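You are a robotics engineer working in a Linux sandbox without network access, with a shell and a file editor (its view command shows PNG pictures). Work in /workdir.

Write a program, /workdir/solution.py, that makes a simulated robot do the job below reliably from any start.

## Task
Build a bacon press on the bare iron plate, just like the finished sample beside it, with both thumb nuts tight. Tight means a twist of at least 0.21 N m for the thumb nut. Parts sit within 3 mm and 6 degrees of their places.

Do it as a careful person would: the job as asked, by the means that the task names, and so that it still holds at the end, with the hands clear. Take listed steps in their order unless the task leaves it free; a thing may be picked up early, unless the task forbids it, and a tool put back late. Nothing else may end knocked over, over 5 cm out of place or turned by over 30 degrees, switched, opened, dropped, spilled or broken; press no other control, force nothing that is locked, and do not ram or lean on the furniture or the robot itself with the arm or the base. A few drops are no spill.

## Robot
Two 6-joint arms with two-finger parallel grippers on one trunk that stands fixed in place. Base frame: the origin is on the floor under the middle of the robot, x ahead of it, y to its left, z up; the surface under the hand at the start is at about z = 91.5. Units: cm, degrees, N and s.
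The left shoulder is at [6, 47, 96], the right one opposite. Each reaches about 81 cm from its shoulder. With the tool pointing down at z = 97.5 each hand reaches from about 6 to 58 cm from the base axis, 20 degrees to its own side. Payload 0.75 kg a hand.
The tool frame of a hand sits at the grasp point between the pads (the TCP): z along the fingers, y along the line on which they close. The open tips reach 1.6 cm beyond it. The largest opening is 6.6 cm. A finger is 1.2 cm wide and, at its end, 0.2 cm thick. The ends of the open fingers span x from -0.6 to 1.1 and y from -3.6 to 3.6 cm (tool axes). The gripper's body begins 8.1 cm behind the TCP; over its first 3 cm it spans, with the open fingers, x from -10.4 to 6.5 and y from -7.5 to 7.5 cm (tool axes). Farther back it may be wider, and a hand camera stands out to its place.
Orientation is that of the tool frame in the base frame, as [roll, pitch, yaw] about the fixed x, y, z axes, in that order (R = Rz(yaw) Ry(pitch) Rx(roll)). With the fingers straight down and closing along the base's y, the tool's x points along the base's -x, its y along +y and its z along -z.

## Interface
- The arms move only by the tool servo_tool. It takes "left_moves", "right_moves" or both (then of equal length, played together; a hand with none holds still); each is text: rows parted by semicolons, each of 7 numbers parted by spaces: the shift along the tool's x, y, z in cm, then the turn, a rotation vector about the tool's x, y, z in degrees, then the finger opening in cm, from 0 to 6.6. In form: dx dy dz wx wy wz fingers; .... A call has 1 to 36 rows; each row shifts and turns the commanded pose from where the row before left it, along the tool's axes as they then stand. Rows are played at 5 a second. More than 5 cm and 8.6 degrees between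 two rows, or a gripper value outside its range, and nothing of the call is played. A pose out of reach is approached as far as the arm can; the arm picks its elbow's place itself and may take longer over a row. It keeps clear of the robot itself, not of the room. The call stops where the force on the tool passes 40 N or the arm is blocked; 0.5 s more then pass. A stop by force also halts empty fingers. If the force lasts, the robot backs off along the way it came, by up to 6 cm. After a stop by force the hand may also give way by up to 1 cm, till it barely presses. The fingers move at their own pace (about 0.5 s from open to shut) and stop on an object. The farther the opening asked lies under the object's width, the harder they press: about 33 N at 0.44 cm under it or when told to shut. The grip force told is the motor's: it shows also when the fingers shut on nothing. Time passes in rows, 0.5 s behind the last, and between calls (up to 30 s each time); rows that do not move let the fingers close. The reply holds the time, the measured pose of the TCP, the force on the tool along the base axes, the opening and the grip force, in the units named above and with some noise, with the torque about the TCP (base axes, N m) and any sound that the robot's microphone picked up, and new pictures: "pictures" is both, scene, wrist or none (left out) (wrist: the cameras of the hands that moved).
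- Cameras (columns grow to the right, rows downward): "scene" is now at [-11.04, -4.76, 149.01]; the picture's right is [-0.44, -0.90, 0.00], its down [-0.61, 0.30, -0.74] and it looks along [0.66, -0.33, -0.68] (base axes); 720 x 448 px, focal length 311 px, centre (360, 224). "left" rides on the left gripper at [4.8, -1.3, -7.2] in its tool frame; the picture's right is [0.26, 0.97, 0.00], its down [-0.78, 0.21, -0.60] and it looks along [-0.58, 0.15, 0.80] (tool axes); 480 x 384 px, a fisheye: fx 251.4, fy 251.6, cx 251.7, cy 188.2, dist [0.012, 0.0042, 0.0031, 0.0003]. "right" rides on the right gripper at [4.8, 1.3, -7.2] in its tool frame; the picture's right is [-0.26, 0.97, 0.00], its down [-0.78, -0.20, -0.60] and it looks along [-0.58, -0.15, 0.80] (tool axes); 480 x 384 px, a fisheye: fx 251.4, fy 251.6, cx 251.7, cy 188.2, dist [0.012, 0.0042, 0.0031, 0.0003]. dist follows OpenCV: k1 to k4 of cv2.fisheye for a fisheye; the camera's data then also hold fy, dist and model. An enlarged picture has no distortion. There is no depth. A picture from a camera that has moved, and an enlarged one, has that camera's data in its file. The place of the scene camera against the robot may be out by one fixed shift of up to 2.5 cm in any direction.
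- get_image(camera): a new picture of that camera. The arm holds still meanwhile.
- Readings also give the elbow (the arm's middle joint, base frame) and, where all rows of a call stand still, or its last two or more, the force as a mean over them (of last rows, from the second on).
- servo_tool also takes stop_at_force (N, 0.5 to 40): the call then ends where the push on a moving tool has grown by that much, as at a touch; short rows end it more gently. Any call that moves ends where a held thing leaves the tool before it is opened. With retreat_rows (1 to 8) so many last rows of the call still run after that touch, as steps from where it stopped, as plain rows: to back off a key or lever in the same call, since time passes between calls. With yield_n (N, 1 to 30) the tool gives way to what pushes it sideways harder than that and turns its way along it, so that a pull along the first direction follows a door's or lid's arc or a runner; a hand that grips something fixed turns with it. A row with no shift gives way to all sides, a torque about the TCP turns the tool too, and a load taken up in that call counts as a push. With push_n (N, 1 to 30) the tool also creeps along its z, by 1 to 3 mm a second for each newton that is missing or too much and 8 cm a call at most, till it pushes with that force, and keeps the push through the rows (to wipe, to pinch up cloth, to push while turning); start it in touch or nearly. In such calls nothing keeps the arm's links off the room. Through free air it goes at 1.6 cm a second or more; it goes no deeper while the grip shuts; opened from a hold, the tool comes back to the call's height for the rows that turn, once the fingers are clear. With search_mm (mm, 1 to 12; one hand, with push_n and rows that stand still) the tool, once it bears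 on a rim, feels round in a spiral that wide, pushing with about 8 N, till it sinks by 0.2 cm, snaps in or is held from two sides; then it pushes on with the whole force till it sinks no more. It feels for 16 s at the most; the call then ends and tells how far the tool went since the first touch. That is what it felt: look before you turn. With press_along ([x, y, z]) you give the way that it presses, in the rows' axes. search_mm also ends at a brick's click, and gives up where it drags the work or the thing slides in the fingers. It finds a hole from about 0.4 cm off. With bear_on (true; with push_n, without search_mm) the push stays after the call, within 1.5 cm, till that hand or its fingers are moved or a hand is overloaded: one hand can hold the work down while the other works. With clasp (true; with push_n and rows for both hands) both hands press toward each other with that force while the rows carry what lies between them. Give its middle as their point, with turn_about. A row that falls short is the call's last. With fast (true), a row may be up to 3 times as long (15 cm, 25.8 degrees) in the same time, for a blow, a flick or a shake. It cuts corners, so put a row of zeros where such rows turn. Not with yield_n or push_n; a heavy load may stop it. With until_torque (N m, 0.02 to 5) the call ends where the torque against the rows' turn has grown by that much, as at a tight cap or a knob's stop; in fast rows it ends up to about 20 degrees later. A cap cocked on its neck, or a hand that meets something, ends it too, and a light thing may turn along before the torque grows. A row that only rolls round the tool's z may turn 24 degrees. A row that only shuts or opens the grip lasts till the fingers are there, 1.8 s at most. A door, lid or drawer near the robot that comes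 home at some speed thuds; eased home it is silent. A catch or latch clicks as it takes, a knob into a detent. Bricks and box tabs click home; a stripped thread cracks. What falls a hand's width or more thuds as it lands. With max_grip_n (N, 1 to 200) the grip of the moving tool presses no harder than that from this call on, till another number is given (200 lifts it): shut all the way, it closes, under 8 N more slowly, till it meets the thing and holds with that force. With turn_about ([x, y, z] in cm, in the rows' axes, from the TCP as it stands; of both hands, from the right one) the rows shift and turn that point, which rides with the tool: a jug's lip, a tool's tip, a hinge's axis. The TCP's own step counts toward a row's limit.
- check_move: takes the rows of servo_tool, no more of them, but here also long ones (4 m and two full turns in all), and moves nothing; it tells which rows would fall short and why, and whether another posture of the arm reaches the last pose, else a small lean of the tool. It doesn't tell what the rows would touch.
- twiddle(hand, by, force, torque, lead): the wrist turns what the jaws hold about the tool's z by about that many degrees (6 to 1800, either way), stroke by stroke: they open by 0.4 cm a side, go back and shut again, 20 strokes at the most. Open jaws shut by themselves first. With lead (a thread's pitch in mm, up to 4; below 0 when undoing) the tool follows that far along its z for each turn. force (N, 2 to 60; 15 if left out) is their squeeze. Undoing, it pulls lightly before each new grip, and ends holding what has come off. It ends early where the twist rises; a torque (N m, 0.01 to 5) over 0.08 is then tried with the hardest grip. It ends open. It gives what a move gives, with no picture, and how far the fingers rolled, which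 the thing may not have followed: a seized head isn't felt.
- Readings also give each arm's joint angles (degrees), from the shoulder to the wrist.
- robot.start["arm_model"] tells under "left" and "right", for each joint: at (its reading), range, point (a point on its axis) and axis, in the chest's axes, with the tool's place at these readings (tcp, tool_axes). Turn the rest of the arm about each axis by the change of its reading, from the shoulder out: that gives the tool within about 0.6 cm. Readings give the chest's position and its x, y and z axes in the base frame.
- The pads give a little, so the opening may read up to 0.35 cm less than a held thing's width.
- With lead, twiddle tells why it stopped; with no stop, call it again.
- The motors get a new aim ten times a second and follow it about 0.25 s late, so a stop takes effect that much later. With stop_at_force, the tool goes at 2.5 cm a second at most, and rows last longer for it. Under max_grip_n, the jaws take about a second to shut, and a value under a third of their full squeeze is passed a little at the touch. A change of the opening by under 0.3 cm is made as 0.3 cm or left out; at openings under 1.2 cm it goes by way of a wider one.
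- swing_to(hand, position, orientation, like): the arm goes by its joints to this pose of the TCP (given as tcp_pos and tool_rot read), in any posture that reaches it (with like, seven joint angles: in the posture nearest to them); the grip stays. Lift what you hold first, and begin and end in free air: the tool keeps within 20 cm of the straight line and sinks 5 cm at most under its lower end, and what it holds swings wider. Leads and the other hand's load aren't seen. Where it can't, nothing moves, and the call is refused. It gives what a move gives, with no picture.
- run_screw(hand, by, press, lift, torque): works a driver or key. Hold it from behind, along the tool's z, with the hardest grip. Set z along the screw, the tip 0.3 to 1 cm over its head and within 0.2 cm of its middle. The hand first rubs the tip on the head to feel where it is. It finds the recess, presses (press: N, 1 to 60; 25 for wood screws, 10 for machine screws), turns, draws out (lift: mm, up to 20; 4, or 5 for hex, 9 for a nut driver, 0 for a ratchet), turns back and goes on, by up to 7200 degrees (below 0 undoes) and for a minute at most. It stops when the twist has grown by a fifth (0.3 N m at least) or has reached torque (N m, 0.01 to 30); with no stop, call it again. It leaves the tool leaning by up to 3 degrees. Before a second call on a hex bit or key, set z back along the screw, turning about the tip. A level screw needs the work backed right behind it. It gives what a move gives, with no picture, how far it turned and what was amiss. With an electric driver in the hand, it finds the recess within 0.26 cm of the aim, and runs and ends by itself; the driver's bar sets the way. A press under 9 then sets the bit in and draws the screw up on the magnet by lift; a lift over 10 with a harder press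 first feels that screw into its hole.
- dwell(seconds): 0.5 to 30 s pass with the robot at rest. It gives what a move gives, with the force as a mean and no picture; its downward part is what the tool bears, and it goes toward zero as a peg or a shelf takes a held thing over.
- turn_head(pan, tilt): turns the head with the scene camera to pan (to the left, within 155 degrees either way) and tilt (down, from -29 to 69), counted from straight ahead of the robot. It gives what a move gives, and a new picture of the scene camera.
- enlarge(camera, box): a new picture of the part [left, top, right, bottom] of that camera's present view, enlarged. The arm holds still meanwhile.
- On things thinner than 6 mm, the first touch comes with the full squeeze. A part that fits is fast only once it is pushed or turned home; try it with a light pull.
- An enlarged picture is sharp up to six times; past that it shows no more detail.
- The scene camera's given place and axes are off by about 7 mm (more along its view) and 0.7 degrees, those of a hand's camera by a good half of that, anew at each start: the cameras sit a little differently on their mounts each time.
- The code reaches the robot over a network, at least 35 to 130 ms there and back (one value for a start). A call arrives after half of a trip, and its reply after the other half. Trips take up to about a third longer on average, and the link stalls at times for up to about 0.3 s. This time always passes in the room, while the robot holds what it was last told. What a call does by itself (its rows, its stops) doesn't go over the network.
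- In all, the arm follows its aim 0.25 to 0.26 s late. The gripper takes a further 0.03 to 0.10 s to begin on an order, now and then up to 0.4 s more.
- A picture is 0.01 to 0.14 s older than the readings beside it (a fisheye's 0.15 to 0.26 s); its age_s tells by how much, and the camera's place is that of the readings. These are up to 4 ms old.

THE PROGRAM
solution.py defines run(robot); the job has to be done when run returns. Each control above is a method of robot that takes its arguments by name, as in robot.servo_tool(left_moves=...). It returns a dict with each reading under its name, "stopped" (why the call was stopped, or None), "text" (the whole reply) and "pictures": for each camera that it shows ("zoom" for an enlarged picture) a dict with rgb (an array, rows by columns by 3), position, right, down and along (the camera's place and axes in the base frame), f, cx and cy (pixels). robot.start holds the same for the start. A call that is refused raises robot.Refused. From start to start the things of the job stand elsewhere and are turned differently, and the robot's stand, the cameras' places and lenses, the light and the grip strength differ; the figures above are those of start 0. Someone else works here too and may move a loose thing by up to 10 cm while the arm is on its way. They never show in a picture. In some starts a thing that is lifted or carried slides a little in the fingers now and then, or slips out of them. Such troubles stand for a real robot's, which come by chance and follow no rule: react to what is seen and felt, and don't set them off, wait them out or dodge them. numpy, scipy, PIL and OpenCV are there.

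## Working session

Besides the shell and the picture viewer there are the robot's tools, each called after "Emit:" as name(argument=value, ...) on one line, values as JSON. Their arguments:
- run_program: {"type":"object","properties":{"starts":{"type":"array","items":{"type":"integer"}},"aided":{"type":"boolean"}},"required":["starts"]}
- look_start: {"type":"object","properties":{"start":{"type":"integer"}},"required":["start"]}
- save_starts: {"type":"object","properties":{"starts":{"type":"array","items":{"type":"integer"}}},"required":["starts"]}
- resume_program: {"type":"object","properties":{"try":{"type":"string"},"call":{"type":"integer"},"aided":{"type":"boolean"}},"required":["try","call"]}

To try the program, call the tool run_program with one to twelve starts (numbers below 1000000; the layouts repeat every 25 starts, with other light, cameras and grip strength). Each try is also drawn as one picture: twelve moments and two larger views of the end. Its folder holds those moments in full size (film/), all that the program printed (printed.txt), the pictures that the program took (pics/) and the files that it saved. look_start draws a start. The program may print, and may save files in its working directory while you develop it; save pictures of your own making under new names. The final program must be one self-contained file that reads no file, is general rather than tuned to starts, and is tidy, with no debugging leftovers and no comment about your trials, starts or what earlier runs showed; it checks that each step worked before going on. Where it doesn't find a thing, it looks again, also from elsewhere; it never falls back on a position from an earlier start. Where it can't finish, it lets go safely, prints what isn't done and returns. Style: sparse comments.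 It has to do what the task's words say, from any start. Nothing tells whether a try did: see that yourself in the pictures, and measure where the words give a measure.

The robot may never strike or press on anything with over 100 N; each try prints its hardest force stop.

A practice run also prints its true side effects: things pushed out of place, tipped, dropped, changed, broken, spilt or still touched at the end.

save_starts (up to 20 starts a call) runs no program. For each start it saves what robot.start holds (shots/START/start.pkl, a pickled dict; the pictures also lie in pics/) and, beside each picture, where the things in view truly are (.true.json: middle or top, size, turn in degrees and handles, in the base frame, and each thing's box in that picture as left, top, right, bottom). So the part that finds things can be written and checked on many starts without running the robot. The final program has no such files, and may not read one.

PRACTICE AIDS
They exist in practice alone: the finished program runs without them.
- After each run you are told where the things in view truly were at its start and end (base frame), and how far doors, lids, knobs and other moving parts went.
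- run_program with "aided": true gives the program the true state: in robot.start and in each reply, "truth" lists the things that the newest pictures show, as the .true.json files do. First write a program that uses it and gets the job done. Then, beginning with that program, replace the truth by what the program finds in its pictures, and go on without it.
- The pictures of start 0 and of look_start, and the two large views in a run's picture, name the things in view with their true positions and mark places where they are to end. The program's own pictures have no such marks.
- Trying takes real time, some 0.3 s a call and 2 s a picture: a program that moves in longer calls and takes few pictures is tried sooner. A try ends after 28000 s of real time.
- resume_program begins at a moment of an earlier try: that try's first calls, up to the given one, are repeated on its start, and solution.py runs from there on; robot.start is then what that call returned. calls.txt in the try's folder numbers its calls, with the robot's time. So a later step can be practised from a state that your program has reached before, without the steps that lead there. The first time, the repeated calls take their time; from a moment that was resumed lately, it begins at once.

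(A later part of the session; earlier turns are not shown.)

```bash
cd /workdir && sed -n 920,1501p solution.py | head -330
```

```text
    floor[:3, :3] += along ** 2 * np.outer(ray, ray)
    return floor


class Watcher:
    """Knows where things are, from the head camera and the hand cameras."""

    def __init__(self, robot):
        self.robot, self.belief = robot, Belief()
        self.arms = self.right, self.left = [Arm(robot, side, self.belief) for side in ('right', 'left')]
        self.things = [Thing(self.belief, kind) for kind in ['plate', 'sample'] + [row[0] for row in STEPS]]
        self.plate, self.sample = self.things[:2]
        self.mounted, self.fixed = [], [self.plate]
        self.phantoms = []  # (shape, pose) of what was taken for a part but is none
        self.tips = {x: Thing(self.belief, 'tip') for x in (-STUD_X, STUD_X)}
        for x, tip in self.tips.items():
            tip.put(pose((x, 0, STUD_TOP - tip.shape.height)), np.zeros(6), self.plate)
        picture = robot.turn_head(pan=-10, tilt=45)['pictures']['scene']
        self.head, self.told_head, self.overview = View(picture), camera_pose(picture), None
        self.belief.reset('scene', self.told_head, [1.6] * 3 + [0.7 * DEG] * 3)

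    def standing(self, *apart):
        return [thing for thing in self.things if thing.known and thing.carrier not in self.arms and thing not in apart]

    def loose(self):
        return self.standing(self.plate, self.sample, *self.mounted)

    def stack_height(self):
        return max([SLAB] + [row[2] + SHAPES[row[0]].height for row in STEPS[:len(self.mounted)]])

    def head_camera(self, values=None):
        return (values or self.belief.value)['scene']

    def survey(self):
        """Looks over the whole work area with the head camera."""
        X = apply(inv(self.told_head), lattice((*WORK_LOW + 2, TABLE), (*WORK_HIGH - 2, TABLE + 2), 200))
        low, high = (X[:, :2] / X[:, 2:]).min(0), (X[:, :2] / X[:, 2:]).max(0)
        head, tiles = self.head, []
        half = 0.4 * head.size / head.size[0]
        for middle in lattice((low + half) / half, (high - half) / half, 1.85) * half:
            U = np.clip(head.centre + head.f * middle, head.f * half, head.size - head.f * half)
            box = [int(v) for v in np.r_[U - head.f * half, U + head.f * half]]
            tiles.append(self.robot.enlarge(camera='scene', box=box)['pictures']['zoom'])
        self.overview = Overview(stitched(tiles, 900, low, high), self.head_camera)
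        self.search(self.overview, [t for t in self.things if not (t.known and (t.carrier or propped(t.locate())))])

    def scan(self, arm, thing):
        """Searches a hand camera's whole view for a thing: on the table, then on the plate and the bars on it."""
        tile, eye = arm.picture((90, 50, 410, 306)), arm.camera()[:3, 3]
        corners = View(tile).rays([(0, 0), tile['rgb'].shape[1::-1]])[:, :2]
        view = Overview(stitched([tile], 15 * (eye[2] - TABLE), *corners), arm.camera)
        near = self.plate.known and thing.doubtful and np.linalg.norm(self.plate.xy - eye[:2]) < 20
        floors = [floor for floor in [self.plate] + self.mounted if near and not floor.shape.small]
        for k, level in enumerate([0] + [floor.top for floor in floors]):
            view.claimed = view.cover(self.finger_solids(arm), 5)
            for other in self.standing(*floors[:k]):
                view.claim(other.shape, other.locate())
            if not thing.known:
                self.search(view, [thing], TABLE + level)

    def search(self, view, things, level=TABLE):
        """Finds things again where they were, or else anywhere in the view."""
        shapes, missing = {**SHAPES, 'plate': plate(self.stack_height())}, list(things)

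        def accept(thing, found):
            thing.kind = found.kind
            thing.put(found.place, on_top(10, 30))
            self.belief.update(lambda values: inv(view.camera(values)) @ thing.locate(values), found,
                               doubt(found.T, 0.15, 1.0, 1.0))
            view.claim(shapes[thing.kind], thing.locate())
            missing.remove(thing)

        for thing in sorted((t for t in things if t.known), key=lambda t: t.xy[0]):
            found = view.fit(thing.kind, shapes[thing.kind], thing.locate(), on_top(0.4, 2))
            if found.merit > 0.38:
                accept(thing, found)
            elif found.seen < 0.3:
                missing.remove(thing)
        for phantom in self.phantoms:
            view.claim(*phantom)
        for thing in [t for t in missing if not t.shape.small]:
            found = max((view.find_long(kind, shapes[kind], level) for kind in thing.kinds), key=lambda fit: fit.merit)
            if thing.known and found.place[:3, 0] @ thing.locate()[:3, 0] < 0:
                found = view.fit(found.kind, shapes[found.kind], found.place @ HALF_TURN, on_top(0.4, 2))
            if found.merit > 0.38:
                accept(thing, found)
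        for _ in range(2):
            kinds = sorted({kind for thing in missing if thing.shape.small for kind in thing.kinds})
            for found in view.find_small(kinds, level) if kinds else []:
                alike = [thing for thing in missing if found.kind in thing.kinds]
                if alike:
                    accept(min(alike, key=lambda t: np.linalg.norm(t.xy - found.place[:2, 3]) if t.known else 0), found)

    def lose(self, thing):
        thing.known, thing.doubtful, thing.strayed, thing.carrier = False, True, True, None
        self.mounted = [part for part in self.mounted if part is not thing]

    def finger_solids(self, arm):
        return [apply(inv(self.belief.value[arm.mount]), finger_solid(sign, arm.width)) for sign in (-1, 1)]

    def screen(self, arm, view, thing, margin=0.0143):
        """A test for which points of a thing the hand or other things hide from the hand camera."""
        camera, others = arm.camera(), self.standing(thing, thing.carrier)
        solids = self.finger_solids(arm)
        if arm.held not in (None, thing):
            solids.append(apply(inv(camera) @ arm.held.locate(), arm.held.shape.blocks[0].solid))
        mask = view.cover(solids, int(view.f * margin))

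        def hidden(X, pixels):
            shares = np.maximum(1 - np.arange(0.5, 14, 0.5) / np.linalg.norm(X, axis=1, keepdims=True), 0)
            rays = apply(camera, X[:, None] * shares[..., None])
            return np.any([mask[pixels]] + [other.distance(rays).min(1) < 0.1 for other in others], axis=0)
        return hidden

    def expect(self, arm, thing):
        def model(values):
            return inv(arm.camera(values)) @ thing.locate(values)
        T, J = self.belief.predict(model)
        return model, T, 1.5 ** 2 * J @ self.belief.P @ J.T

    def sight(self, arm, view, thing, least=0.4):
        """Fits a thing in a hand camera's view, and takes that in if the fit is good. Returns its score then."""
        model, T, cov = self.expect(arm, thing)
        distance, shape = np.linalg.norm(T[:3, 3]), thing.shape
        floor = doubt(T, 0.003 * distance, 0.04 * distance / min(shape.length, 6), 2.0 if shape.small else 0.3)
        found = Sighting(view, shape, T, cov + floor, self.screen(arm, view, thing))
        good = found.score > (least - 0.07 * (thing.kind != thing.name) if found.seen > 0.17 else 0.8)
        if good:
            self.belief.update(model, found, floor)
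        return found.score * good

    def picture_of(self, arm, thing):
        """The hand camera's view, enlarged round the thing if that is small."""
        if not thing.shape.small:
            return View(arm.picture())
        _, T, cov = self.expect(arm, thing)
        U = arm.lens.pixels(apply(T, thing.shape.blocks[0].solid))
        margin = 8 + 2.5 * arm.lens.f * np.sqrt(np.trace(cov[:3, :3])) / np.linalg.norm(T[:3, 3])
        half = np.clip(np.ptp(U, axis=0).max() / 2 + margin, 90 if thing.name == 'nut' else 50, 130)
        middle = np.clip(U.mean(0), half, arm.lens.size - half)
        return View(arm.picture(np.r_[middle - half, middle + half]))

    def look(self, arm, thing):
        """Takes a picture of a thing and tells whether it is where it should be."""
        return self.sight(arm, self.picture_of(arm, thing), thing)

    def restings(self, part, shape, W):
        """Poses in which a shape can rest at the place W on the table: there, or on ever higher things."""
        half = np.array([shape.length, shape.width, 0]) / 2
        X = lattice(-half, half, 0.4)
        X = X[shape.blocks[0].distance(X) < 0.05]
        heights, poses = np.zeros(len(X)), [W]
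        for other in sorted(self.standing(part, self.sample), key=lambda other: other.top):
            under = other.shape.blocks[0].distance(apply(inv(other.locate()) @ W, X) * [1, 1, 0]) < 0.5
            if under.any():
                heights[under] = other.top
                z, a, b = linprog([1, 0, 0], -np.c_[np.ones(len(X)), X[:, :2]], -heights, bounds=(None, None)).x
                poses += [W @ pose(z * UP, rot([b, -a, 0]))] * int(np.hypot(a, b) < 0.7)
        return poses

    def identify(self, arm, part):
        """Sees which way up a part lies and on what, and tells whether it is there at all."""
        view, camera = self.picture_of(arm, part), arm.camera()
        hidden = self.screen(arm, view, part)

        def fits(kind, xy, yaw):
            shape = SHAPES[kind]
            for W in self.restings(part, shape, flat(xy, yaw)):
                T, sigma = inv(camera) @ W, on_top(0.8 if shape.small else 1.1, 0 if shape.round else 12)
                cov = np.diag((sigma + ASKEW * propped(W)) ** 2) + doubt(T, 0.1, 0.3, 1.0)
                found = Sighting(view, shape, T, cov, hidden)
                place = camera @ found.T
                place = place if propped(W) else flat(place[:2, 3], yaw_of(place))
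                gap = min(other.distance(apply(place, shape.foot)).min() for other in self.standing(part))
                handicap = unlikely(kind) + 0.04 * propped(W) - 0.3 * min(0, gap + 0.4)
                yield handicap - found.score * min(1.0, found.seen / 0.5), kind, place

        yaws = bearings if part.shape.small else lambda kind: [yaw_of(part.locate())]
        firsts = [cheapest(fit for yaw in yaws(kind) for fit in fits(kind, part.xy, yaw)) for kind in part.kinds]
        _, part.kind, W = cheapest(firsts + [fit for _, kind, W in firsts for fit in fits(kind, W[:2, 3], yaw_of(W))])
        part.put(W, on_top(0.5, 4) + ASKEW * propped(W))
        return self.sight(arm, view, part, 0.55)

    def shows_flanges(self, arm, shield):
        """Whether the inner edges of the shield's flanges can be seen, as they can when it is upside down."""
        view, T = View(arm.picture()), inv(arm.camera()) @ shield.locate()
        hidden, sigma = self.screen(arm, view, shield), np.array([0.6, 0.15, 0.15, 2 * DEG, 2 * DEG, 1 * DEG])
        T = Sighting(view, shield.shape, T, np.diag(sigma ** 2), hidden).T
        return Sighting(view, FLANGES, T, 1e-10 * np.eye(6), hidden).score > 0.135

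    def in_sight(self, arm, thing):
        T = inv(arm.camera()) @ thing.locate()
        return contour(arm.lens, thing.shape, T, self.screen(arm, arm.lens, thing))[3] > 0.6

    def viewpoints(self, arm, T, studs):
        """Poses beside T from which the hand camera would tell most about the tips of the studs, the best first."""
        q, views = arm.q, []
        for shift in lattice((-3, -9, 0), (6, 9, 0), 3):
            P = shifted(T, about_z(heading(T[:3, 0])) @ shift)
            if arm.reaches(P, 10, arm.laden) or not shift.any():
                arm.q = arm.joints_for(P)
                hidden = self.screen(arm, arm.lens, self.plate, 0.03)
                U, N, J, seen = contour(arm.lens, self.plate.shape, inv(arm.camera()) @ self.plate.locate(), hidden)
                A = np.einsum('ni,nij->nj', N, J)
                cost = 0.005 * np.linalg.norm(shift) + 3 * max(0, 0.21 - seen)
                views.append((cost, P, 240 * A.T @ A / max(len(U), 60)))
        arm.q = q
        tips = np.vstack([np.c_[np.eye(3), -np.cross(np.eye(3), [x, 0, STUD_TOP])][:2] for x in studs])
        known = np.diag(np.array([0.5, 0.5, 0.3, 0.5 * DEG, 0.5 * DEG, 1 * DEG]) ** -2)
        while views:
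            costs = [cost + np.sqrt(np.trace(tips @ np.linalg.inv(known + H) @ tips.T)) for cost, _, H in views]
            _, P, H = views.pop(np.argmin(costs))
            known = known + H
            yield P

    def look_around(self, arm):
        """Learns the arm's errors from all that its camera shows, and tells whether that was convincing.

        While the errors are large, a bar may be taken for its neighbour; so each is tried as the first."""
        view, eye, belief = View(arm.picture()), arm.camera()[:2, 3], self.belief
        near = [t for t in self.standing(self.sample) if np.linalg.norm(t.xy - eye) < 42 and not t.doubtful]
        near.sort(key=lambda thing: (thing.shape.small, np.linalg.norm(thing.xy - eye)))

        def score(thing):
            middle = arm.lens.pixels(apply(inv(arm.camera()), thing.locate()[:3, 3]))
            return view.inside(middle, 35) and self.sight(arm, view, thing, 0.5)

        outcomes = [(0.62, belief.value, belief.P)]
        for first in (thing for thing in near if not thing.shape.small):
            _, belief.value, belief.P = outcomes[0]
            total = score(first)
            total += sum(score(thing) for thing in near if total and thing is not first)
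            outcomes.append((total, belief.value, belief.P))
        total, belief.value, belief.P = max(outcomes, key=lambda outcome: outcome[0])
        return total > outcomes[0][0]

    def look_at_fingers(self, arm):
        def model(values):
            return inv(values[arm.mount])
        T, J = self.belief.predict(model)
        found = Sighting(View(arm.picture()), finger_edges(arm.width), T, 1.5 ** 2 * J @ self.belief.P @ J.T)
        if found.score > 0.55:
            self.belief.update(model, found, doubt(T, 0.05, 0.12, 0.6))
        return found.score > 0.55


# ---------------------------------------------------------------- planning

# Height of the finger tips over a part's underside, and how far up the pads its middle lies.
HOLDS = {'weight': (0.25, 0.45), 'shield': (0.2, 0.4), 'grip': (0.45, 0.6), 'spacer': (1.2, 0.8),
         'ferrule': (0.4, 0.6), 'nut': (0.5, 0.5), 'plate': (1.6, 0.8),
         'lying spacer': (0.25, 0.5), 'lying ferrule': (0.3, 0.5), 'lying nut': (0.5, 0.55),
         'upturned nut': (0.2, 0.4), 'lying grip': (1.2, 0.6), 'lying weight': (3.4, 0.7), 'lying shield': (2.0, 0.6)}
# Turning a toppled part over: what it becomes, the hand's lean as it takes it, and its lean and tilt as it lets go.
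RIGHTING = {'lying spacer': ('spacer', 50, -36, 0), 'lying ferrule': ('ferrule', 42, -28, 0),
            'lying nut': ('nut', 45, -30, 0), 'upturned nut': ('lying nut', 50, -38, 0),
            'lying grip': ('grip', 0, 0, 44), 'lying weight': ('weight', 0, 0, 30),
            'lying shield': ('shield', 0, 0, 33)}
LEANS = np.array([0, 15, -15, 30, 45]) * DEG
TILTS = {'weight': [5], 'shield': [6], 'grip': [15, 27]}
CARRY, HOVER, CRUISE = 2.4, STUD_TOP + 1.3, 17.0
END_HOLD = 5.6  # how far from its middle the shield is taken to turn it over
STATION = 33.0, 47.5  # distances from the shoulder at which a stud can be worked on from straight above

Grasp = namedtuple('Grasp', 'cost arm yaw lean tilt')


def holding(kind, W, yaw, lean, tilt=0.0):
    """The tool's pose when it holds a part that stands at W."""
    tip, depth = HOLDS[kind]
    R, pad = facing(yaw, lean, tilt), 0.1 if kind == 'nut' and not lean else 0.35
    rise = tip + depth * np.cos(lean) + 0.55 * abs(np.sin(lean)) + 0.45 * SHAPES[kind].width * abs(np.sin(tilt))
    return pose(W[:3, 3], rot(np.cross(UP, W[:3, 2]))) @ pose(UP * rise - R @ [pad, 0, FINGER_TIP - depth], R)


def eased(W):
    """The pose at which clearances are judged for a part at W: if it is propped, the hand may graze its prop."""
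    return shifted(W, 0.8 * propped(W) * UP)


def backed(T, kind):
    return T @ pose((0, 0, -9 if kind == 'plate' else -SHAPES[kind].height - 2.2))


def opening_for(kind):
    return 4.0 if kind == 'plate' else min(6.6, SHAPES[kind].width + 1.6)


def line(A, B, count):
    return [A @ step(between(A, B) * t) for t in np.linspace(0, 1, count)]


class Planner(Watcher):
    """Chooses grasps, free places and the plate's way, by reach and by clearance."""

    def __init__(self, robot):
        super().__init__(robot)
        self.fumbles = []  # tool poses at which a grasp has failed

    def room(self, poses, opening, load=None, apart=()):
        """The least gap between things and the hand, or a load given as points in the tool frame."""
        cloud = np.vstack([GRIPPER_BODY, finger_cloud(opening)] + ([] if load is None else [load]))
        X = np.array([apply(T, cloud) for T in poses])
        bulk = np.broadcast_to(0.6 * (np.arange(len(cloud)) < len(GRIPPER_BODY)), X.shape[:2])
        low = X[..., 2] < TABLE + 15
        gaps = [thing.distance(X[low]) - bulk[low] for thing in self.standing(*apart)]
        return min(np.min(gaps, initial=3.0), X[bulk > 0][:, 2].min() - TABLE - 0.6)

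    def descent(self, arm, T, laden=False):
        return [arm.locate(q=q) for q in arm.pace(arm.joints_for(arm.raised(T, CRUISE, laden)), arm.joints_for(T), 2.0)]

    def low_way(self, arm, goal):
        """Joint positions that carry the held part to the goal just clear of things, so that it cannot fall far."""
        load = apply(self.belief.value[arm.held], np.vstack([arm.held.shape.foot, arm.held.shape.blocks[0].solid]))
        poses = [arm.locate(q=q) for q in [arm.q] + arm.pace(arm.q, arm.joints_for(goal), 2.0)]
        lows = [shifted(T, (TABLE + CARRY - apply(T, load)[:, 2].min()) * UP) for T in poses]
        levels = np.array([next((level for level in np.arange(T[2, 3] - TABLE, CRUISE)
                                 if self.room([arm.raised(T, level)], arm.width, load) > 1.7), CRUISE) for T in lows])
        apart = np.abs(np.subtract.outer(*[np.arange(len(poses))] * 2))
        ends = [T[2, 3] - TABLE - 3.5 * apart[i] for i, T in ((0, poses[0]), (-1, goal))]
        levels = np.max([*ends, *(levels[:, None] - 3.5 * np.maximum(apart - 1, 0))], axis=0)
        return [arm.joints_for(arm.raised(T, level)) for T, level in zip(lows, levels)]

    def high_way(self, arm, goal, stride):
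        start, end = (arm.joints_for(arm.raised(T, CRUISE)) for T in (arm.locate(), goal))
        return [start] + [arm.joints_for(arm.raised(arm.locate(q=q), CRUISE)) for q in arm.pace(start, end, stride)]

    def haul(self, arm, weight, W, T):
        """(clearance, pose) for sliding the weight between T and a place where the arm is strong enough to bear it."""
        inward, ways = arm.joints_for(T)[0] + np.pi, []
```

```bash
cd /workdir && sed -n 1250,1660p solution.py
```

```text
        lengthwise = wrap(yaw_of(W) - inward, np.pi)
        for turn in np.clip(lengthwise, -1, 1) * np.array([0, 0.5, 1]):
            ends = (shifted(T, np.r_[d * unit(inward + turn), 0]) for d in np.arange(0, 20, 0.25))
            end = next((end for end in ends if arm.leverage(end) < LEVERAGE), None)
            if end is None or not arm.reaches(end):
                continue
            if np.allclose(end, T) or self.overview.on_table((W + end - T)[None, :3, 3] - [1.5, 0, 0]).all():
                load = apply(inv(T) @ W, weight.shape.foot)
                poses = line(T, end, 6) + self.descent(arm, end, True)
                ways.append((self.room(poses, weight.shape.width, load, [weight]), end))
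        return max(ways, key=lambda way: min(way[0], 1.5), default=(-1.0, T))

    def room_to_grip(self, arm, thing, W, yaw, lean, tilt):
        """The clearance for the open hand to get round a thing at W; negative if that cannot be done."""
        apart = () if thing is self.plate else (thing,)
        T = holding(thing.kind, eased(W) if apart else W, yaw, lean, tilt)
        back = backed(T, thing.kind)
        fumbles = sum(np.linalg.norm(between(F, T) * [1, 1, 0.5, 8, 8, 8]) < 1.7 for F in self.fumbles)
        if fumbles > 1 or not (arm.reaches(T, 5, thing.name == 'weight') and arm.reaches(back, 5)):
            return -1.0
        return self.room(line(T, back, 5) + self.descent(arm, back), opening_for(thing.kind), apart=apart)

    def room_to_hold(self, arm, thing, W, *angles):
        """The same for also coming or going with it."""
        gap = self.room_to_grip(arm, thing, W, *angles)
        if gap < 0 or thing is self.plate:
            return gap
        slack, W = 0.8 * propped(W), eased(W)
        T = holding(thing.kind, W, *angles)
        if thing.name == 'weight':
            return min(gap, slack + self.haul(arm, thing, W, T)[0])
        load = apply(inv(T) @ W, thing.shape.foot)
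        return min(gap, slack + self.room(self.descent(arm, T), thing.shape.width, load, [thing]))

    def room_to_right(self, arm, part, W, yaw, lean, tilt):
        """The end that points away from the hand is turned down; of a nut, that has to be the collar."""
        wrong = part.kind == 'lying nut' and np.cos(yaw - yaw_of(W)) < 0
        return -1.0 if wrong else self.room_to_hold(arm, part, W, yaw, lean, tilt)

    def grasp(self, arm, thing, W, lean, tilt=0.0, clearance=None):
        """The grasp at this lean with much clearance and little roll, or None."""
        outward, options = arm.outward(W[:2, 3]), []
        turns = np.arange(-150, 151, 15) * DEG
        if not thing.shape.round and thing is not self.plate:
            turns = wrap(yaw_of(W) - outward + np.array([0, np.pi]))
        for turn in sorted(turns, key=abs):
            angles = outward + turn, lean, -tilt if turn > 0 else tilt
            gap = (clearance or self.room_to_hold)(arm, thing, W, *angles)
            if gap > 0.25:
                cost = 2 * max(0, 1.5 - gap) + 0.3 * abs(turn) + 5 * abs(lean) + 3 * bool(tilt) + 6 * abs(tilt)
                if thing.name == 'weight':
                    cost += 0.15 * max(0, arm.leverage(holding(thing.kind, W, *angles)) - LEVERAGE)
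                options.append(Grasp(cost, arm, *angles))
            if gap > 1.5:
                break
        return cheapest(options)

    def righting_grasp(self, arm, part, W):
        return self.grasp(arm, part, W, RIGHTING[part.kind][1] * DEG, clearance=self.room_to_right)

    def on_stud(self, x, height):
        return self.plate.locate() @ pose((x, 0, height))

    def room_to_mount(self, arm, part, W, yaw, lean, tilt):
        heights = np.linspace(max(W[2, 3], TABLE + 3.4), TABLE + HOVER, 5)
        poses = [holding(part.kind, flat(W[:2, 3], z=z), yaw, lean, tilt) for z in heights]
        reached = all(arm.reaches(T, 1, part.kind == 'weight') for T in poses)
        return self.room(poses, opening_for(part.kind), apart=[part] + self.mounted) if reached else -1.0

    def plan_mount(self, part, x, seat):
        """(cost, part, grasp, grasp on the stud) if the right arm can take the part and mount it in one go."""
        plans = []
        for lean in LEANS[:1 if part.kind == 'nut' else 3]:
            take = self.grasp(self.right, part, part.locate(), lean)
            leave = take and self.grasp(self.right, part, self.on_stud(x, seat), lean, clearance=self.room_to_mount)
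            plans.append(leave and (take.cost + leave.cost, part, take, leave))
        return cheapest(plans)

    def spots(self, part, lane):
        """Free places on the table as (cost, pose); the cheap ones are in easy reach of the right arm."""
        grid, spots = lattice(WORK_LOW, WORK_HIGH - [9, 0], 2.0), []
        far = self.right.radius(grid)
        away = np.linalg.norm(grid - part.xy, axis=1)
        cost = 0.5 * np.maximum(far - 49, 0) + np.maximum(36 - far, 0) + 0.08 * away
        cost += 0.2 * np.clip(grid[:, 1] + 32, 0, 20)
        origins = np.c_[grid, np.full(len(grid), TABLE)][:, None]
        for yaw in [0] if part.shape.round else np.arange(0, 180, 22.5) * DEG:
            X = origins + part.shape.foot @ about_z(yaw).T
            gaps = [thing.distance(X) - 1.5 * (thing.shape.width > 9) for thing in self.standing(part)]
            gaps += [self.plate.shape.blocks[0].distance(apply(inv(P), X)) - 2 for P in lane]
            gap = np.min(gaps, axis=(0, 2))
            free = (gap > 1.8) & (away > 3) & self.overview.on_table(X - [2, 0, 0]).all(1)
            free &= self.overview.at(self.overview.bare, X).mean(1) > 0.8
            spots += [(cost[i] + 1.5 * max(0, 4.5 - gap[i]), flat(grid[i], yaw)) for i in np.nonzero(free)[0]]
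        return sorted(spots, key=lambda spot: spot[0])

    def later_cost(self, part, W):
        """What it will cost the right arm to fetch the part from W."""
        if part.upturned:
            return 0.0 if self.plan_turn(part, W) else 20.0
        if part.kind in RIGHTING:
            grasps = [self.righting_grasp(self.right, part, T) for T in (W, W @ HALF_TURN)]
            return max(grasp.cost if grasp else 20.0 for grasp in grasps)
        for k, lean in enumerate(LEANS):
            grasp = self.grasp(self.right, part, W, lean)
            if grasp:
                return grasp.cost + 3 * (k > (0 if part.kind == 'nut' else 2))
        return 20.0

    def plan_spot(self, arm, part, spots, lean, tilt=0.0):
        """(cost, pose, grasp) of the best of the spots at which the arm can leave the part, or None."""
        best, tries = None, 200 if part.upturned or part.kind in RIGHTING else 25
        for cost, W in spots:
            if best and (cost + 5 * abs(lean) + 1 > best[0] or tries < 0):
                break
            leave = arm.radius(W[:2, 3]) < 58 + 22 * abs(lean) and self.grasp(arm, part, W, lean, tilt)
            if leave:
                best, tries = cheapest([best, (cost + leave.cost + self.later_cost(part, W), W, leave)]), tries - 1
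        return best

    def takes(self, part):
        """The ways in which either hand can take a part from where it is."""
        for arm, lean in product(self.arms, LEANS):
            grasps = (self.grasp(arm, part, part.locate(), lean, tilt * DEG) for tilt in [0] + TILTS.get(part.kind, []))
            yield from islice(filter(None, grasps), 1)

    def shut_in(self, parts, thing, T):
        """Those of the parts that no hand could take if the thing were at T."""
        values = self.belief.value
        present, values[thing] = values[thing], T
        parts = [part for part in parts if not any(self.takes(part))]
        values[thing] = present
        return parts

    def plan_relay(self, part, lane):
        """(cost, grasp, spot, grasp there) for moving a part to a better place, or None."""
        spots, plans = self.spots(part, lane), []
        for take in self.takes(part):
            best = cheapest(plans)
            if spots and not (best and best[0] < take.cost + spots[0][0] + 5 * abs(take.lean) + 1):
                leave = self.plan_spot(take.arm, part, spots, take.lean)
                plans.append(leave and (take.cost + leave[0], take, *leave[1:]))
        return cheapest(plans)

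    def plan_righting(self, part, lane):
        """The same for turning a toppled part over on the way."""
        takes = [take for arm in self.arms for take in [self.righting_grasp(arm, part, part.locate())] if take]
        toppled_kind, (part.kind, _, lean, tilt) = part.kind, RIGHTING[part.kind]
        spots = self.spots(part, lane)
        leaves = [self.plan_spot(take.arm, part, spots, lean * DEG, tilt * DEG) for take in takes]
        part.kind = toppled_kind
        return cheapest(leave and (take.cost + leave[0], take, *leave[1:]) for take, leave in zip(takes, leaves))

    def plan_turn(self, shield, W):
        """(cost, yaw, poses) for lifting the shield's far end till it hangs, then laying it toward the near end."""
        plans = []
        way = [(END_HOLD, z, 0) for z in np.linspace(0, 13.3, 5)] + [(END_HOLD, 13.3, 15), (END_HOLD, 13.3, 30)]
        way += [(END_HOLD + 1 - 12 * np.sin(a), 12 * np.cos(a), 30 - 10 * a) for a in np.linspace(0.2, np.pi / 2, 7)]
        for yaw in yaw_of(W) + np.array([0, np.pi]):
            poses = [holding('shield', flat(W[:2, 3] + along * unit(yaw), z=TABLE + rise), yaw, lean * DEG)
                     for along, rise, lean in way]
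            if not propped(W) and all(self.right.reaches(T, 3) for T in poses):
                gap = self.room(poses, opening_for('shield'), apart=[shield])
                plans.append(gap > 0.5 and (abs(wrap(yaw - self.right.outward(W[:2, 3]))), yaw, poses))
        return cheapest(plans)

    def outlets(self, part):
        """(cost, shift) for sliding a bar away from the studs and other things."""
        W = part.locate()
        others = self.standing(part, self.plate if propped(W) else None)
        feet, shifts = apply(W, part.shape.foot), lattice((-20, -20, 0), (20, 20, 0), 2.0)
        posts = np.vstack([self.on_stud(x, 0)[:3, 3] for x in (-STUD_X, STUD_X)] + [
            apply(other.locate(), other.shape.foot) for other in others if TABLE + other.top > feet[:, 2].max() + 0.5])
        ends = (feet + shifts[:, None]) * [1, 1, 0] + TABLE * UP
        gap = np.min([other.distance(ends) for other in others], axis=(0, 2), initial=9)
        gap = np.minimum(gap, np.linalg.norm(ends[:, -1:] - posts, axis=2).min(1) - 2.5)
        length = np.linalg.norm(shifts, axis=1)
        cost = 0.2 * length + 0.3 * np.maximum(self.right.radius(ends[:, -1]) - 48, 0) + np.maximum(5 - gap, 0)
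        free = (gap > 2.5) & (length > 3) & self.overview.on_table(ends[:, -1] - [3, 0, 0])
        for i in sorted(np.nonzero(free)[0], key=cost.item):
            passing = posts - np.linspace(0, 1, 30)[:, None, None] * shifts[i]
            gaps = part.shape.blocks[0].distance(apply(inv(W), passing) * [1, 1, 0])
            if np.all(gaps.min(0) > np.minimum(0.7, gaps[0] - 0.15)):
                rest = self.restings(part, part.shape, flat(ends[i, -1], yaw_of(W)))[-1]
                yield cost[i] + 5 * len(self.shut_in([part], part, rest)), shifts[i]

    def plan_drag(self, part):
        """(cost, grasp, its place along the bar, shift) for drawing a hemmed-in bar out by one end, or None."""
        outlets, plans = sorted(islice(self.outlets(part), 30), key=lambda outlet: outlet[0]), []
        for arm, lean, x in product(self.arms, LEANS, (-5.5, -3.0, 3.0, 5.5)):
            W = part.locate() @ pose((x, 0, 0))
            grasp = self.grasp(arm, part, W, lean, clearance=self.room_to_grip)
            for cost, shift in outlets if grasp else ():
                T = holding(part.kind, eased(W), *grasp[2:])
                if (self.room_to_grip(arm, part, shifted(W, shift), *grasp[2:]) > 0.25
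                        and self.room(line(T, shifted(T, shift), 20), part.shape.width, apart=[part]) > 0.25):
                    plans.append((grasp.cost + cost, grasp, x, shift))
                    break
        return cheapest(plans)

    def off_station(self, P):
        """By how much the studs of the plate at P lie outside the station; negative inside."""
        far = self.right.radius(apply(P, [[-STUD_X, 0, 0], [STUD_X, 0, 0]]))
        return max(STATION[0] - far.min(), far.max() - STATION[1])

    def sweep(self, x, shift):
        """Poses that the plate may take when it is pulled by a stud, keeping its bearing or trailing behind."""
        P, stud, poses = self.plate.locate(), self.on_stud(x, 0)[:3, 3], []
        slant = wrap(heading(P[:3, 3] - stud) - heading(-shift))
        for t in np.linspace(0, 1, int(np.linalg.norm(shift) / 3) + 2)[1:]:
            turn = 2 * np.arctan(np.tan(slant / 2) * np.exp(-t * np.linalg.norm(shift) / 12)) - slant
            poses += [pose(stud + t * shift, about_z(a)) @ pose(-stud) @ P for a in (0, turn)]
        return poses

    def lanes(self, studs, shunned):
        """Ways to pull the plate into the station and away from the shunned parts, the best first.

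        Each is (stud, shift, swept poses, parts in the way)."""
        others, slab, lanes = self.standing(self.plate, *self.mounted), self.plate.shape.blocks[0], []
        feet = np.vstack([apply(thing.locate(), thing.shape.foot) for thing in others])
        owners = np.repeat(np.arange(len(others)), [len(thing.shape.foot) for thing in others])
        grid, avoided = lattice(WORK_LOW, WORK_HIGH, 1.5), np.array([others[i] in shunned for i in owners])
        for goal in grid[np.abs(self.right.radius(grid) - np.mean(STATION)) < 6]:
            for x in studs:
                shift = np.r_[goal - self.on_stud(x, 0)[:2, 3], 0]
                poses = self.sweep(x, shift)
                rim = np.array([apply(P, self.plate.shape.foot) - [1.5, 0, 0] for P in poses[-2:]])
                off = max(0, *(self.off_station(P) + 1 for P in poses[-2:])) * (0.1 if shunned else 1)
                if off > 4 or np.linalg.norm(shift) < 1.5 or not self.overview.on_table(rim).all():
                    continue
                gaps = np.array([slab.distance(apply(inv(P), feet)) for P in poses])
                before = slab.distance(apply(inv(self.plate.locate()), feet)) - 0.3
                close = (gaps.min(0) < np.minimum(2.0, before)) | (gaps[-2:].min(0) < np.minimum(3.0, before))
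                blocking = [others[i] for i in np.unique(owners[close])]
                if all(thing.kind != 'sample' for thing in blocking):
                    cost = np.linalg.norm(shift) + 7 * len(blocking) + 20 * off + 0.5 * max(0, poses[-1][1, 3] + 24)
                    cost += 5 * (7 - gaps[-2:, avoided].min(1, initial=7).mean())
                    lanes.append((cost, x, shift, poses, blocking))
        return [lane[1:] for lane in sorted(lanes, key=lambda lane: lane[0])]

    def plan_pull(self, W, grasps, shift):
        """(cost, grasp, shift) for as much of the shift as one hold on the stud at W allows, or None."""
        shifts, plans = np.linspace(0, min(1, 18 / np.linalg.norm(shift)), 6)[1:, None] * shift, []
        for grasp in grasps:
            T = holding('plate', W, grasp.yaw, grasp.lean)
            done = np.cumprod([grasp.arm.reaches(P, 3) and grasp.arm.reaches(backed(P, 'plate'))
                               and self.room([P], 4.0, apart=[self.plate] + self.mounted) > 0.8
                               for P in (shifted(T, d) for d in shifts)]).sum()
            plans.append(done > 1 and (grasp.cost + 2 * (grasp.arm is self.left) - 2 * done, grasp, shifts[done - 1]))
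        return cheapest(plans)


# ---------------------------------------------------------------- handling

IN_HAND = np.array([0.08, 0.08, 0.1, 1 * DEG, 1 * DEG, 1 * DEG])
SLIPPED = np.array([0.05, 0.05, 0.2, 2 * DEG, 2 * DEG, 0.5 * DEG])
SWUNG = np.array([0.05, 0.05, 0.1, 2 * DEG, 4.5 * DEG, 0.5 * DEG])


class Handler(Planner):
    """Moves the arms about, and takes, leaves and pulls things."""

    @staticmethod
    def level(part):
        """The height of a part's underside over the table, at its higher hole."""
        return apply(part.locate(), np.outer([-1, 1], [STUD_X * (not part.shape.round), 0, 0]))[:, 2].max() - TABLE

    def travel(self, arm, goal):
        """Goes up, across and down, slowly at both ends."""
        stride = 2.5 if arm.held else 4.0
        low = arm.held and not arm.laden and all(thing.known for thing in self.things)
        way = self.low_way(arm, goal) if low else self.high_way(arm, goal, stride)
        path = [arm.q] + arm.pace(arm.q, way[0], stride) + way[1:] + arm.pace(way[-1], arm.joints_for(goal), stride)
        if len(path) > 1:
            first, last = ([a + (b - a) * share for share in (0.4, 0.12)] for a, b in (path[:2], path[:-3:-1]))
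            arm.follow(first[::-1] + path[1:-1] + last + path[-1:], quick=True)

    def go_home(self, but=None):
        for arm in self.arms:
            if arm is not but and np.linalg.norm((arm.locate() - arm.home)[:3, 3]) > 7:
                self.travel(arm, arm.home)

    def overlook(self, arm, xy, turn=0, lean=0):
        """Points the hand camera at a spot from high up, from a side that is turned so far against the shoulder's."""
        yaw, back = arm.outward(xy) + turn * DEG, np.clip(arm.radius(xy) - 20, 2, 13)
        T = arm.raised(pose((*xy - back * unit(yaw), TABLE), facing(yaw, lean * DEG)), CRUISE)
        self.travel(arm, pose(T[:3, 3], facing(heading(xy - T[:2, 3]), lean * DEG)))

    def calibrate(self, arm):
        """Measures the hand camera against the fingers, and the joints against the things on the table."""
        marks = [thing for thing in self.standing(self.sample, self.plate) if not thing.shape.small] or [self.plate]
        if not marks[0].known:
            raise Setback('the head camera shows too little')
        nearest, arm.opening = min(marks, key=lambda thing: arm.radius(thing.xy)), 3.0
        second, fingers_seen, views = self.plate if self.plate.known else nearest, False, 0
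        for thing, turn, lean in ((nearest, 0, 0), (second, 0, 15), (nearest, 65, 0), (nearest, -65, 0)):
            self.overlook(arm, thing.xy, turn, lean)
            fingers_seen = fingers_seen or self.look_at_fingers(arm)
            views += self.look_around(arm)
        arm.calibrated = fingers_seen and views > 1
        if not arm.calibrated:
            arm.forget()
            raise Setback('the %s hand camera shows too little' % arm.side)

    def ready(self, arm):
        """Whether a plan for the arm can go ahead; a first use is spent on calibration."""
        return arm.calibrated or self.calibrate(arm)

    def visit(self, xy, turn=0):
        """Brings the nearer hand's camera to bear on a spot. Returns that arm."""
        arm = min(self.arms, key=lambda arm: arm.radius(xy) + 15 * (arm is self.left))
        self.go_home(but=arm)
        self.ready(arm)
        arm.opening = 6.6
        self.overlook(arm, xy, turn)
        self.look_around(arm)
        return arm

    def examine(self, part):
        """Has a close look at a part that may have toppled."""
        supposed = part.shape, part.locate()
        if not any(self.identify(self.visit(part.xy, turn), part) for turn in (0, 60, -60)):
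            self.phantoms.append(supposed)
            self.lose(part)
            raise Setback('the %s cannot be made out' % part.name)
        part.doubtful = False

    def scout(self, thing):
        """Looks for a missing thing with the hand cameras: behind the tall things first, then all over the table."""
        views = [(tall.xy, turn) for tall in (self.plate, self.sample) if tall.known for turn in (-75, 75)]
        for xy, turn in views + [(xy, 0) for xy in lattice(WORK_LOW + 12, WORK_HIGH - 14, 27)]:
            self.scan(self.visit(xy, turn), thing)
            if thing.known:
                break

    def look_twice(self, arm, thing):
        """Looks at a thing, once more with wider doubt if need be."""
        if self.look(arm, thing):
            return True
        self.belief.loosen(thing, on_top(0.5, 3))
        self.belief.loosen(arm.offsets, np.full(6, 0.3 * DEG))
        return self.look(arm, thing)

    def require(self, arm, thing):
        """Gives a thing up as moved if it is not seen where it was."""
        arm.misses = 0 if self.look_twice(arm, thing) else arm.misses + 1
        if arm.misses:
            if thing not in self.fixed:
                self.lose(thing)
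            if arm.misses > 1 + (arm is self.right):
                arm.forget()
            raise Setback('the %s is not where it was' % thing.name)

    def close_on(self, thing, place, grasp):
        """Brings the fingers round a thing, whose grasped spot is place(), and shuts them."""
        _, arm, yaw, lean, tilt = grasp

        def aim():
            along = yaw + wrap(yaw_of(place()) - yaw, np.pi)
            return holding(thing.kind, place(), yaw if thing.shape.round or thing is self.plate else along, lean, tilt)

        arm.opening = opening_for(thing.kind)
        self.travel(arm, backed(aim(), thing.kind))
        for _ in range(3):
            self.require(arm, thing)
            off = between(arm.locate(), backed(aim(), thing.kind))
            if np.linalg.norm(off[:2]) < 0.6 and np.linalg.norm(off[3:]) < 3 * DEG:
                break
            arm.slide(backed(aim(), thing.kind))
        self.fumbles.append(aim())
        arm.slide(aim() @ pose((0, 0, -0.9)))
        self.look(arm, thing)
        slack = 0.5 if thing is self.plate else 0.2
        if arm.settle(aim(), (0, 0, 1), 0.7 * slack, slack) > slack + 0.45:
            raise Setback('the fingers do not get down to the %s' % thing.name)
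        self.shut(arm, thing)
        self.fumbles.pop()

    def shut(self, arm, thing):
        arm.grip(0.0)
        if abs(arm.width + 0.1 - (0.6 if thing is self.plate else thing.shape.width)) > 0.4:
            raise Setback('the fingers missed the %s' % thing.name)

    def take(self, part, grasp):
        part.doubtful = True
        self.close_on(part, part.locate, grasp)
        arm, T, W = grasp.arm, grasp.arm.locate(), part.locate()
        along = np.cross(T[:3, 1], W[:3, 2]) / np.linalg.norm(np.cross(T[:3, 1], W[:3, 2]))
        held = inv(T) @ pose(W[:3, 3], np.c_[along, T[:3, 1], np.cross(along, T[:3, 1])])
        held[1, 3] = 0
        if (T @ held)[:3, 0] @ W[:3, 0] < 0:
            held = held @ HALF_TURN
        if part.name == 'weight' and arm.leverage(T) > LEVERAGE:
            arm.slide(self.haul(arm, part, W, T)[1], 0.5, learn=False)
        part.put(held, IN_HAND * (4 if grasp.tilt else 1), arm)
        arm.held, arm.origin = part, (W, grasp)
        self.load_changed(arm, part)
        arm.lift(3.0 if arm.laden else CARRY, 1.0)
        self.check_held(arm, exactly=False)
        part.doubtful = False
        part.upturned = part.kind == 'shield' and part.strayed and self.shows_flanges(arm, part)

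    def load_changed(self, arm, part):
        if part.name == 'weight':
            self.belief.loosen(arm.offsets, np.array([0, 0.4, 0.4, 0.2, 0.4, 0]) * DEG)

    def see_held(self, arm, pushed=False):
        """Measures how the part now sits between the fingers. Returns whether it could."""
        for sigma in (SWUNG if pushed and not arm.held.shape.round else SLIPPED, 4 * SLIPPED):
            self.belief.loosen(arm.held, sigma)
            if arm.holds and self.look(arm, arm.held):
```

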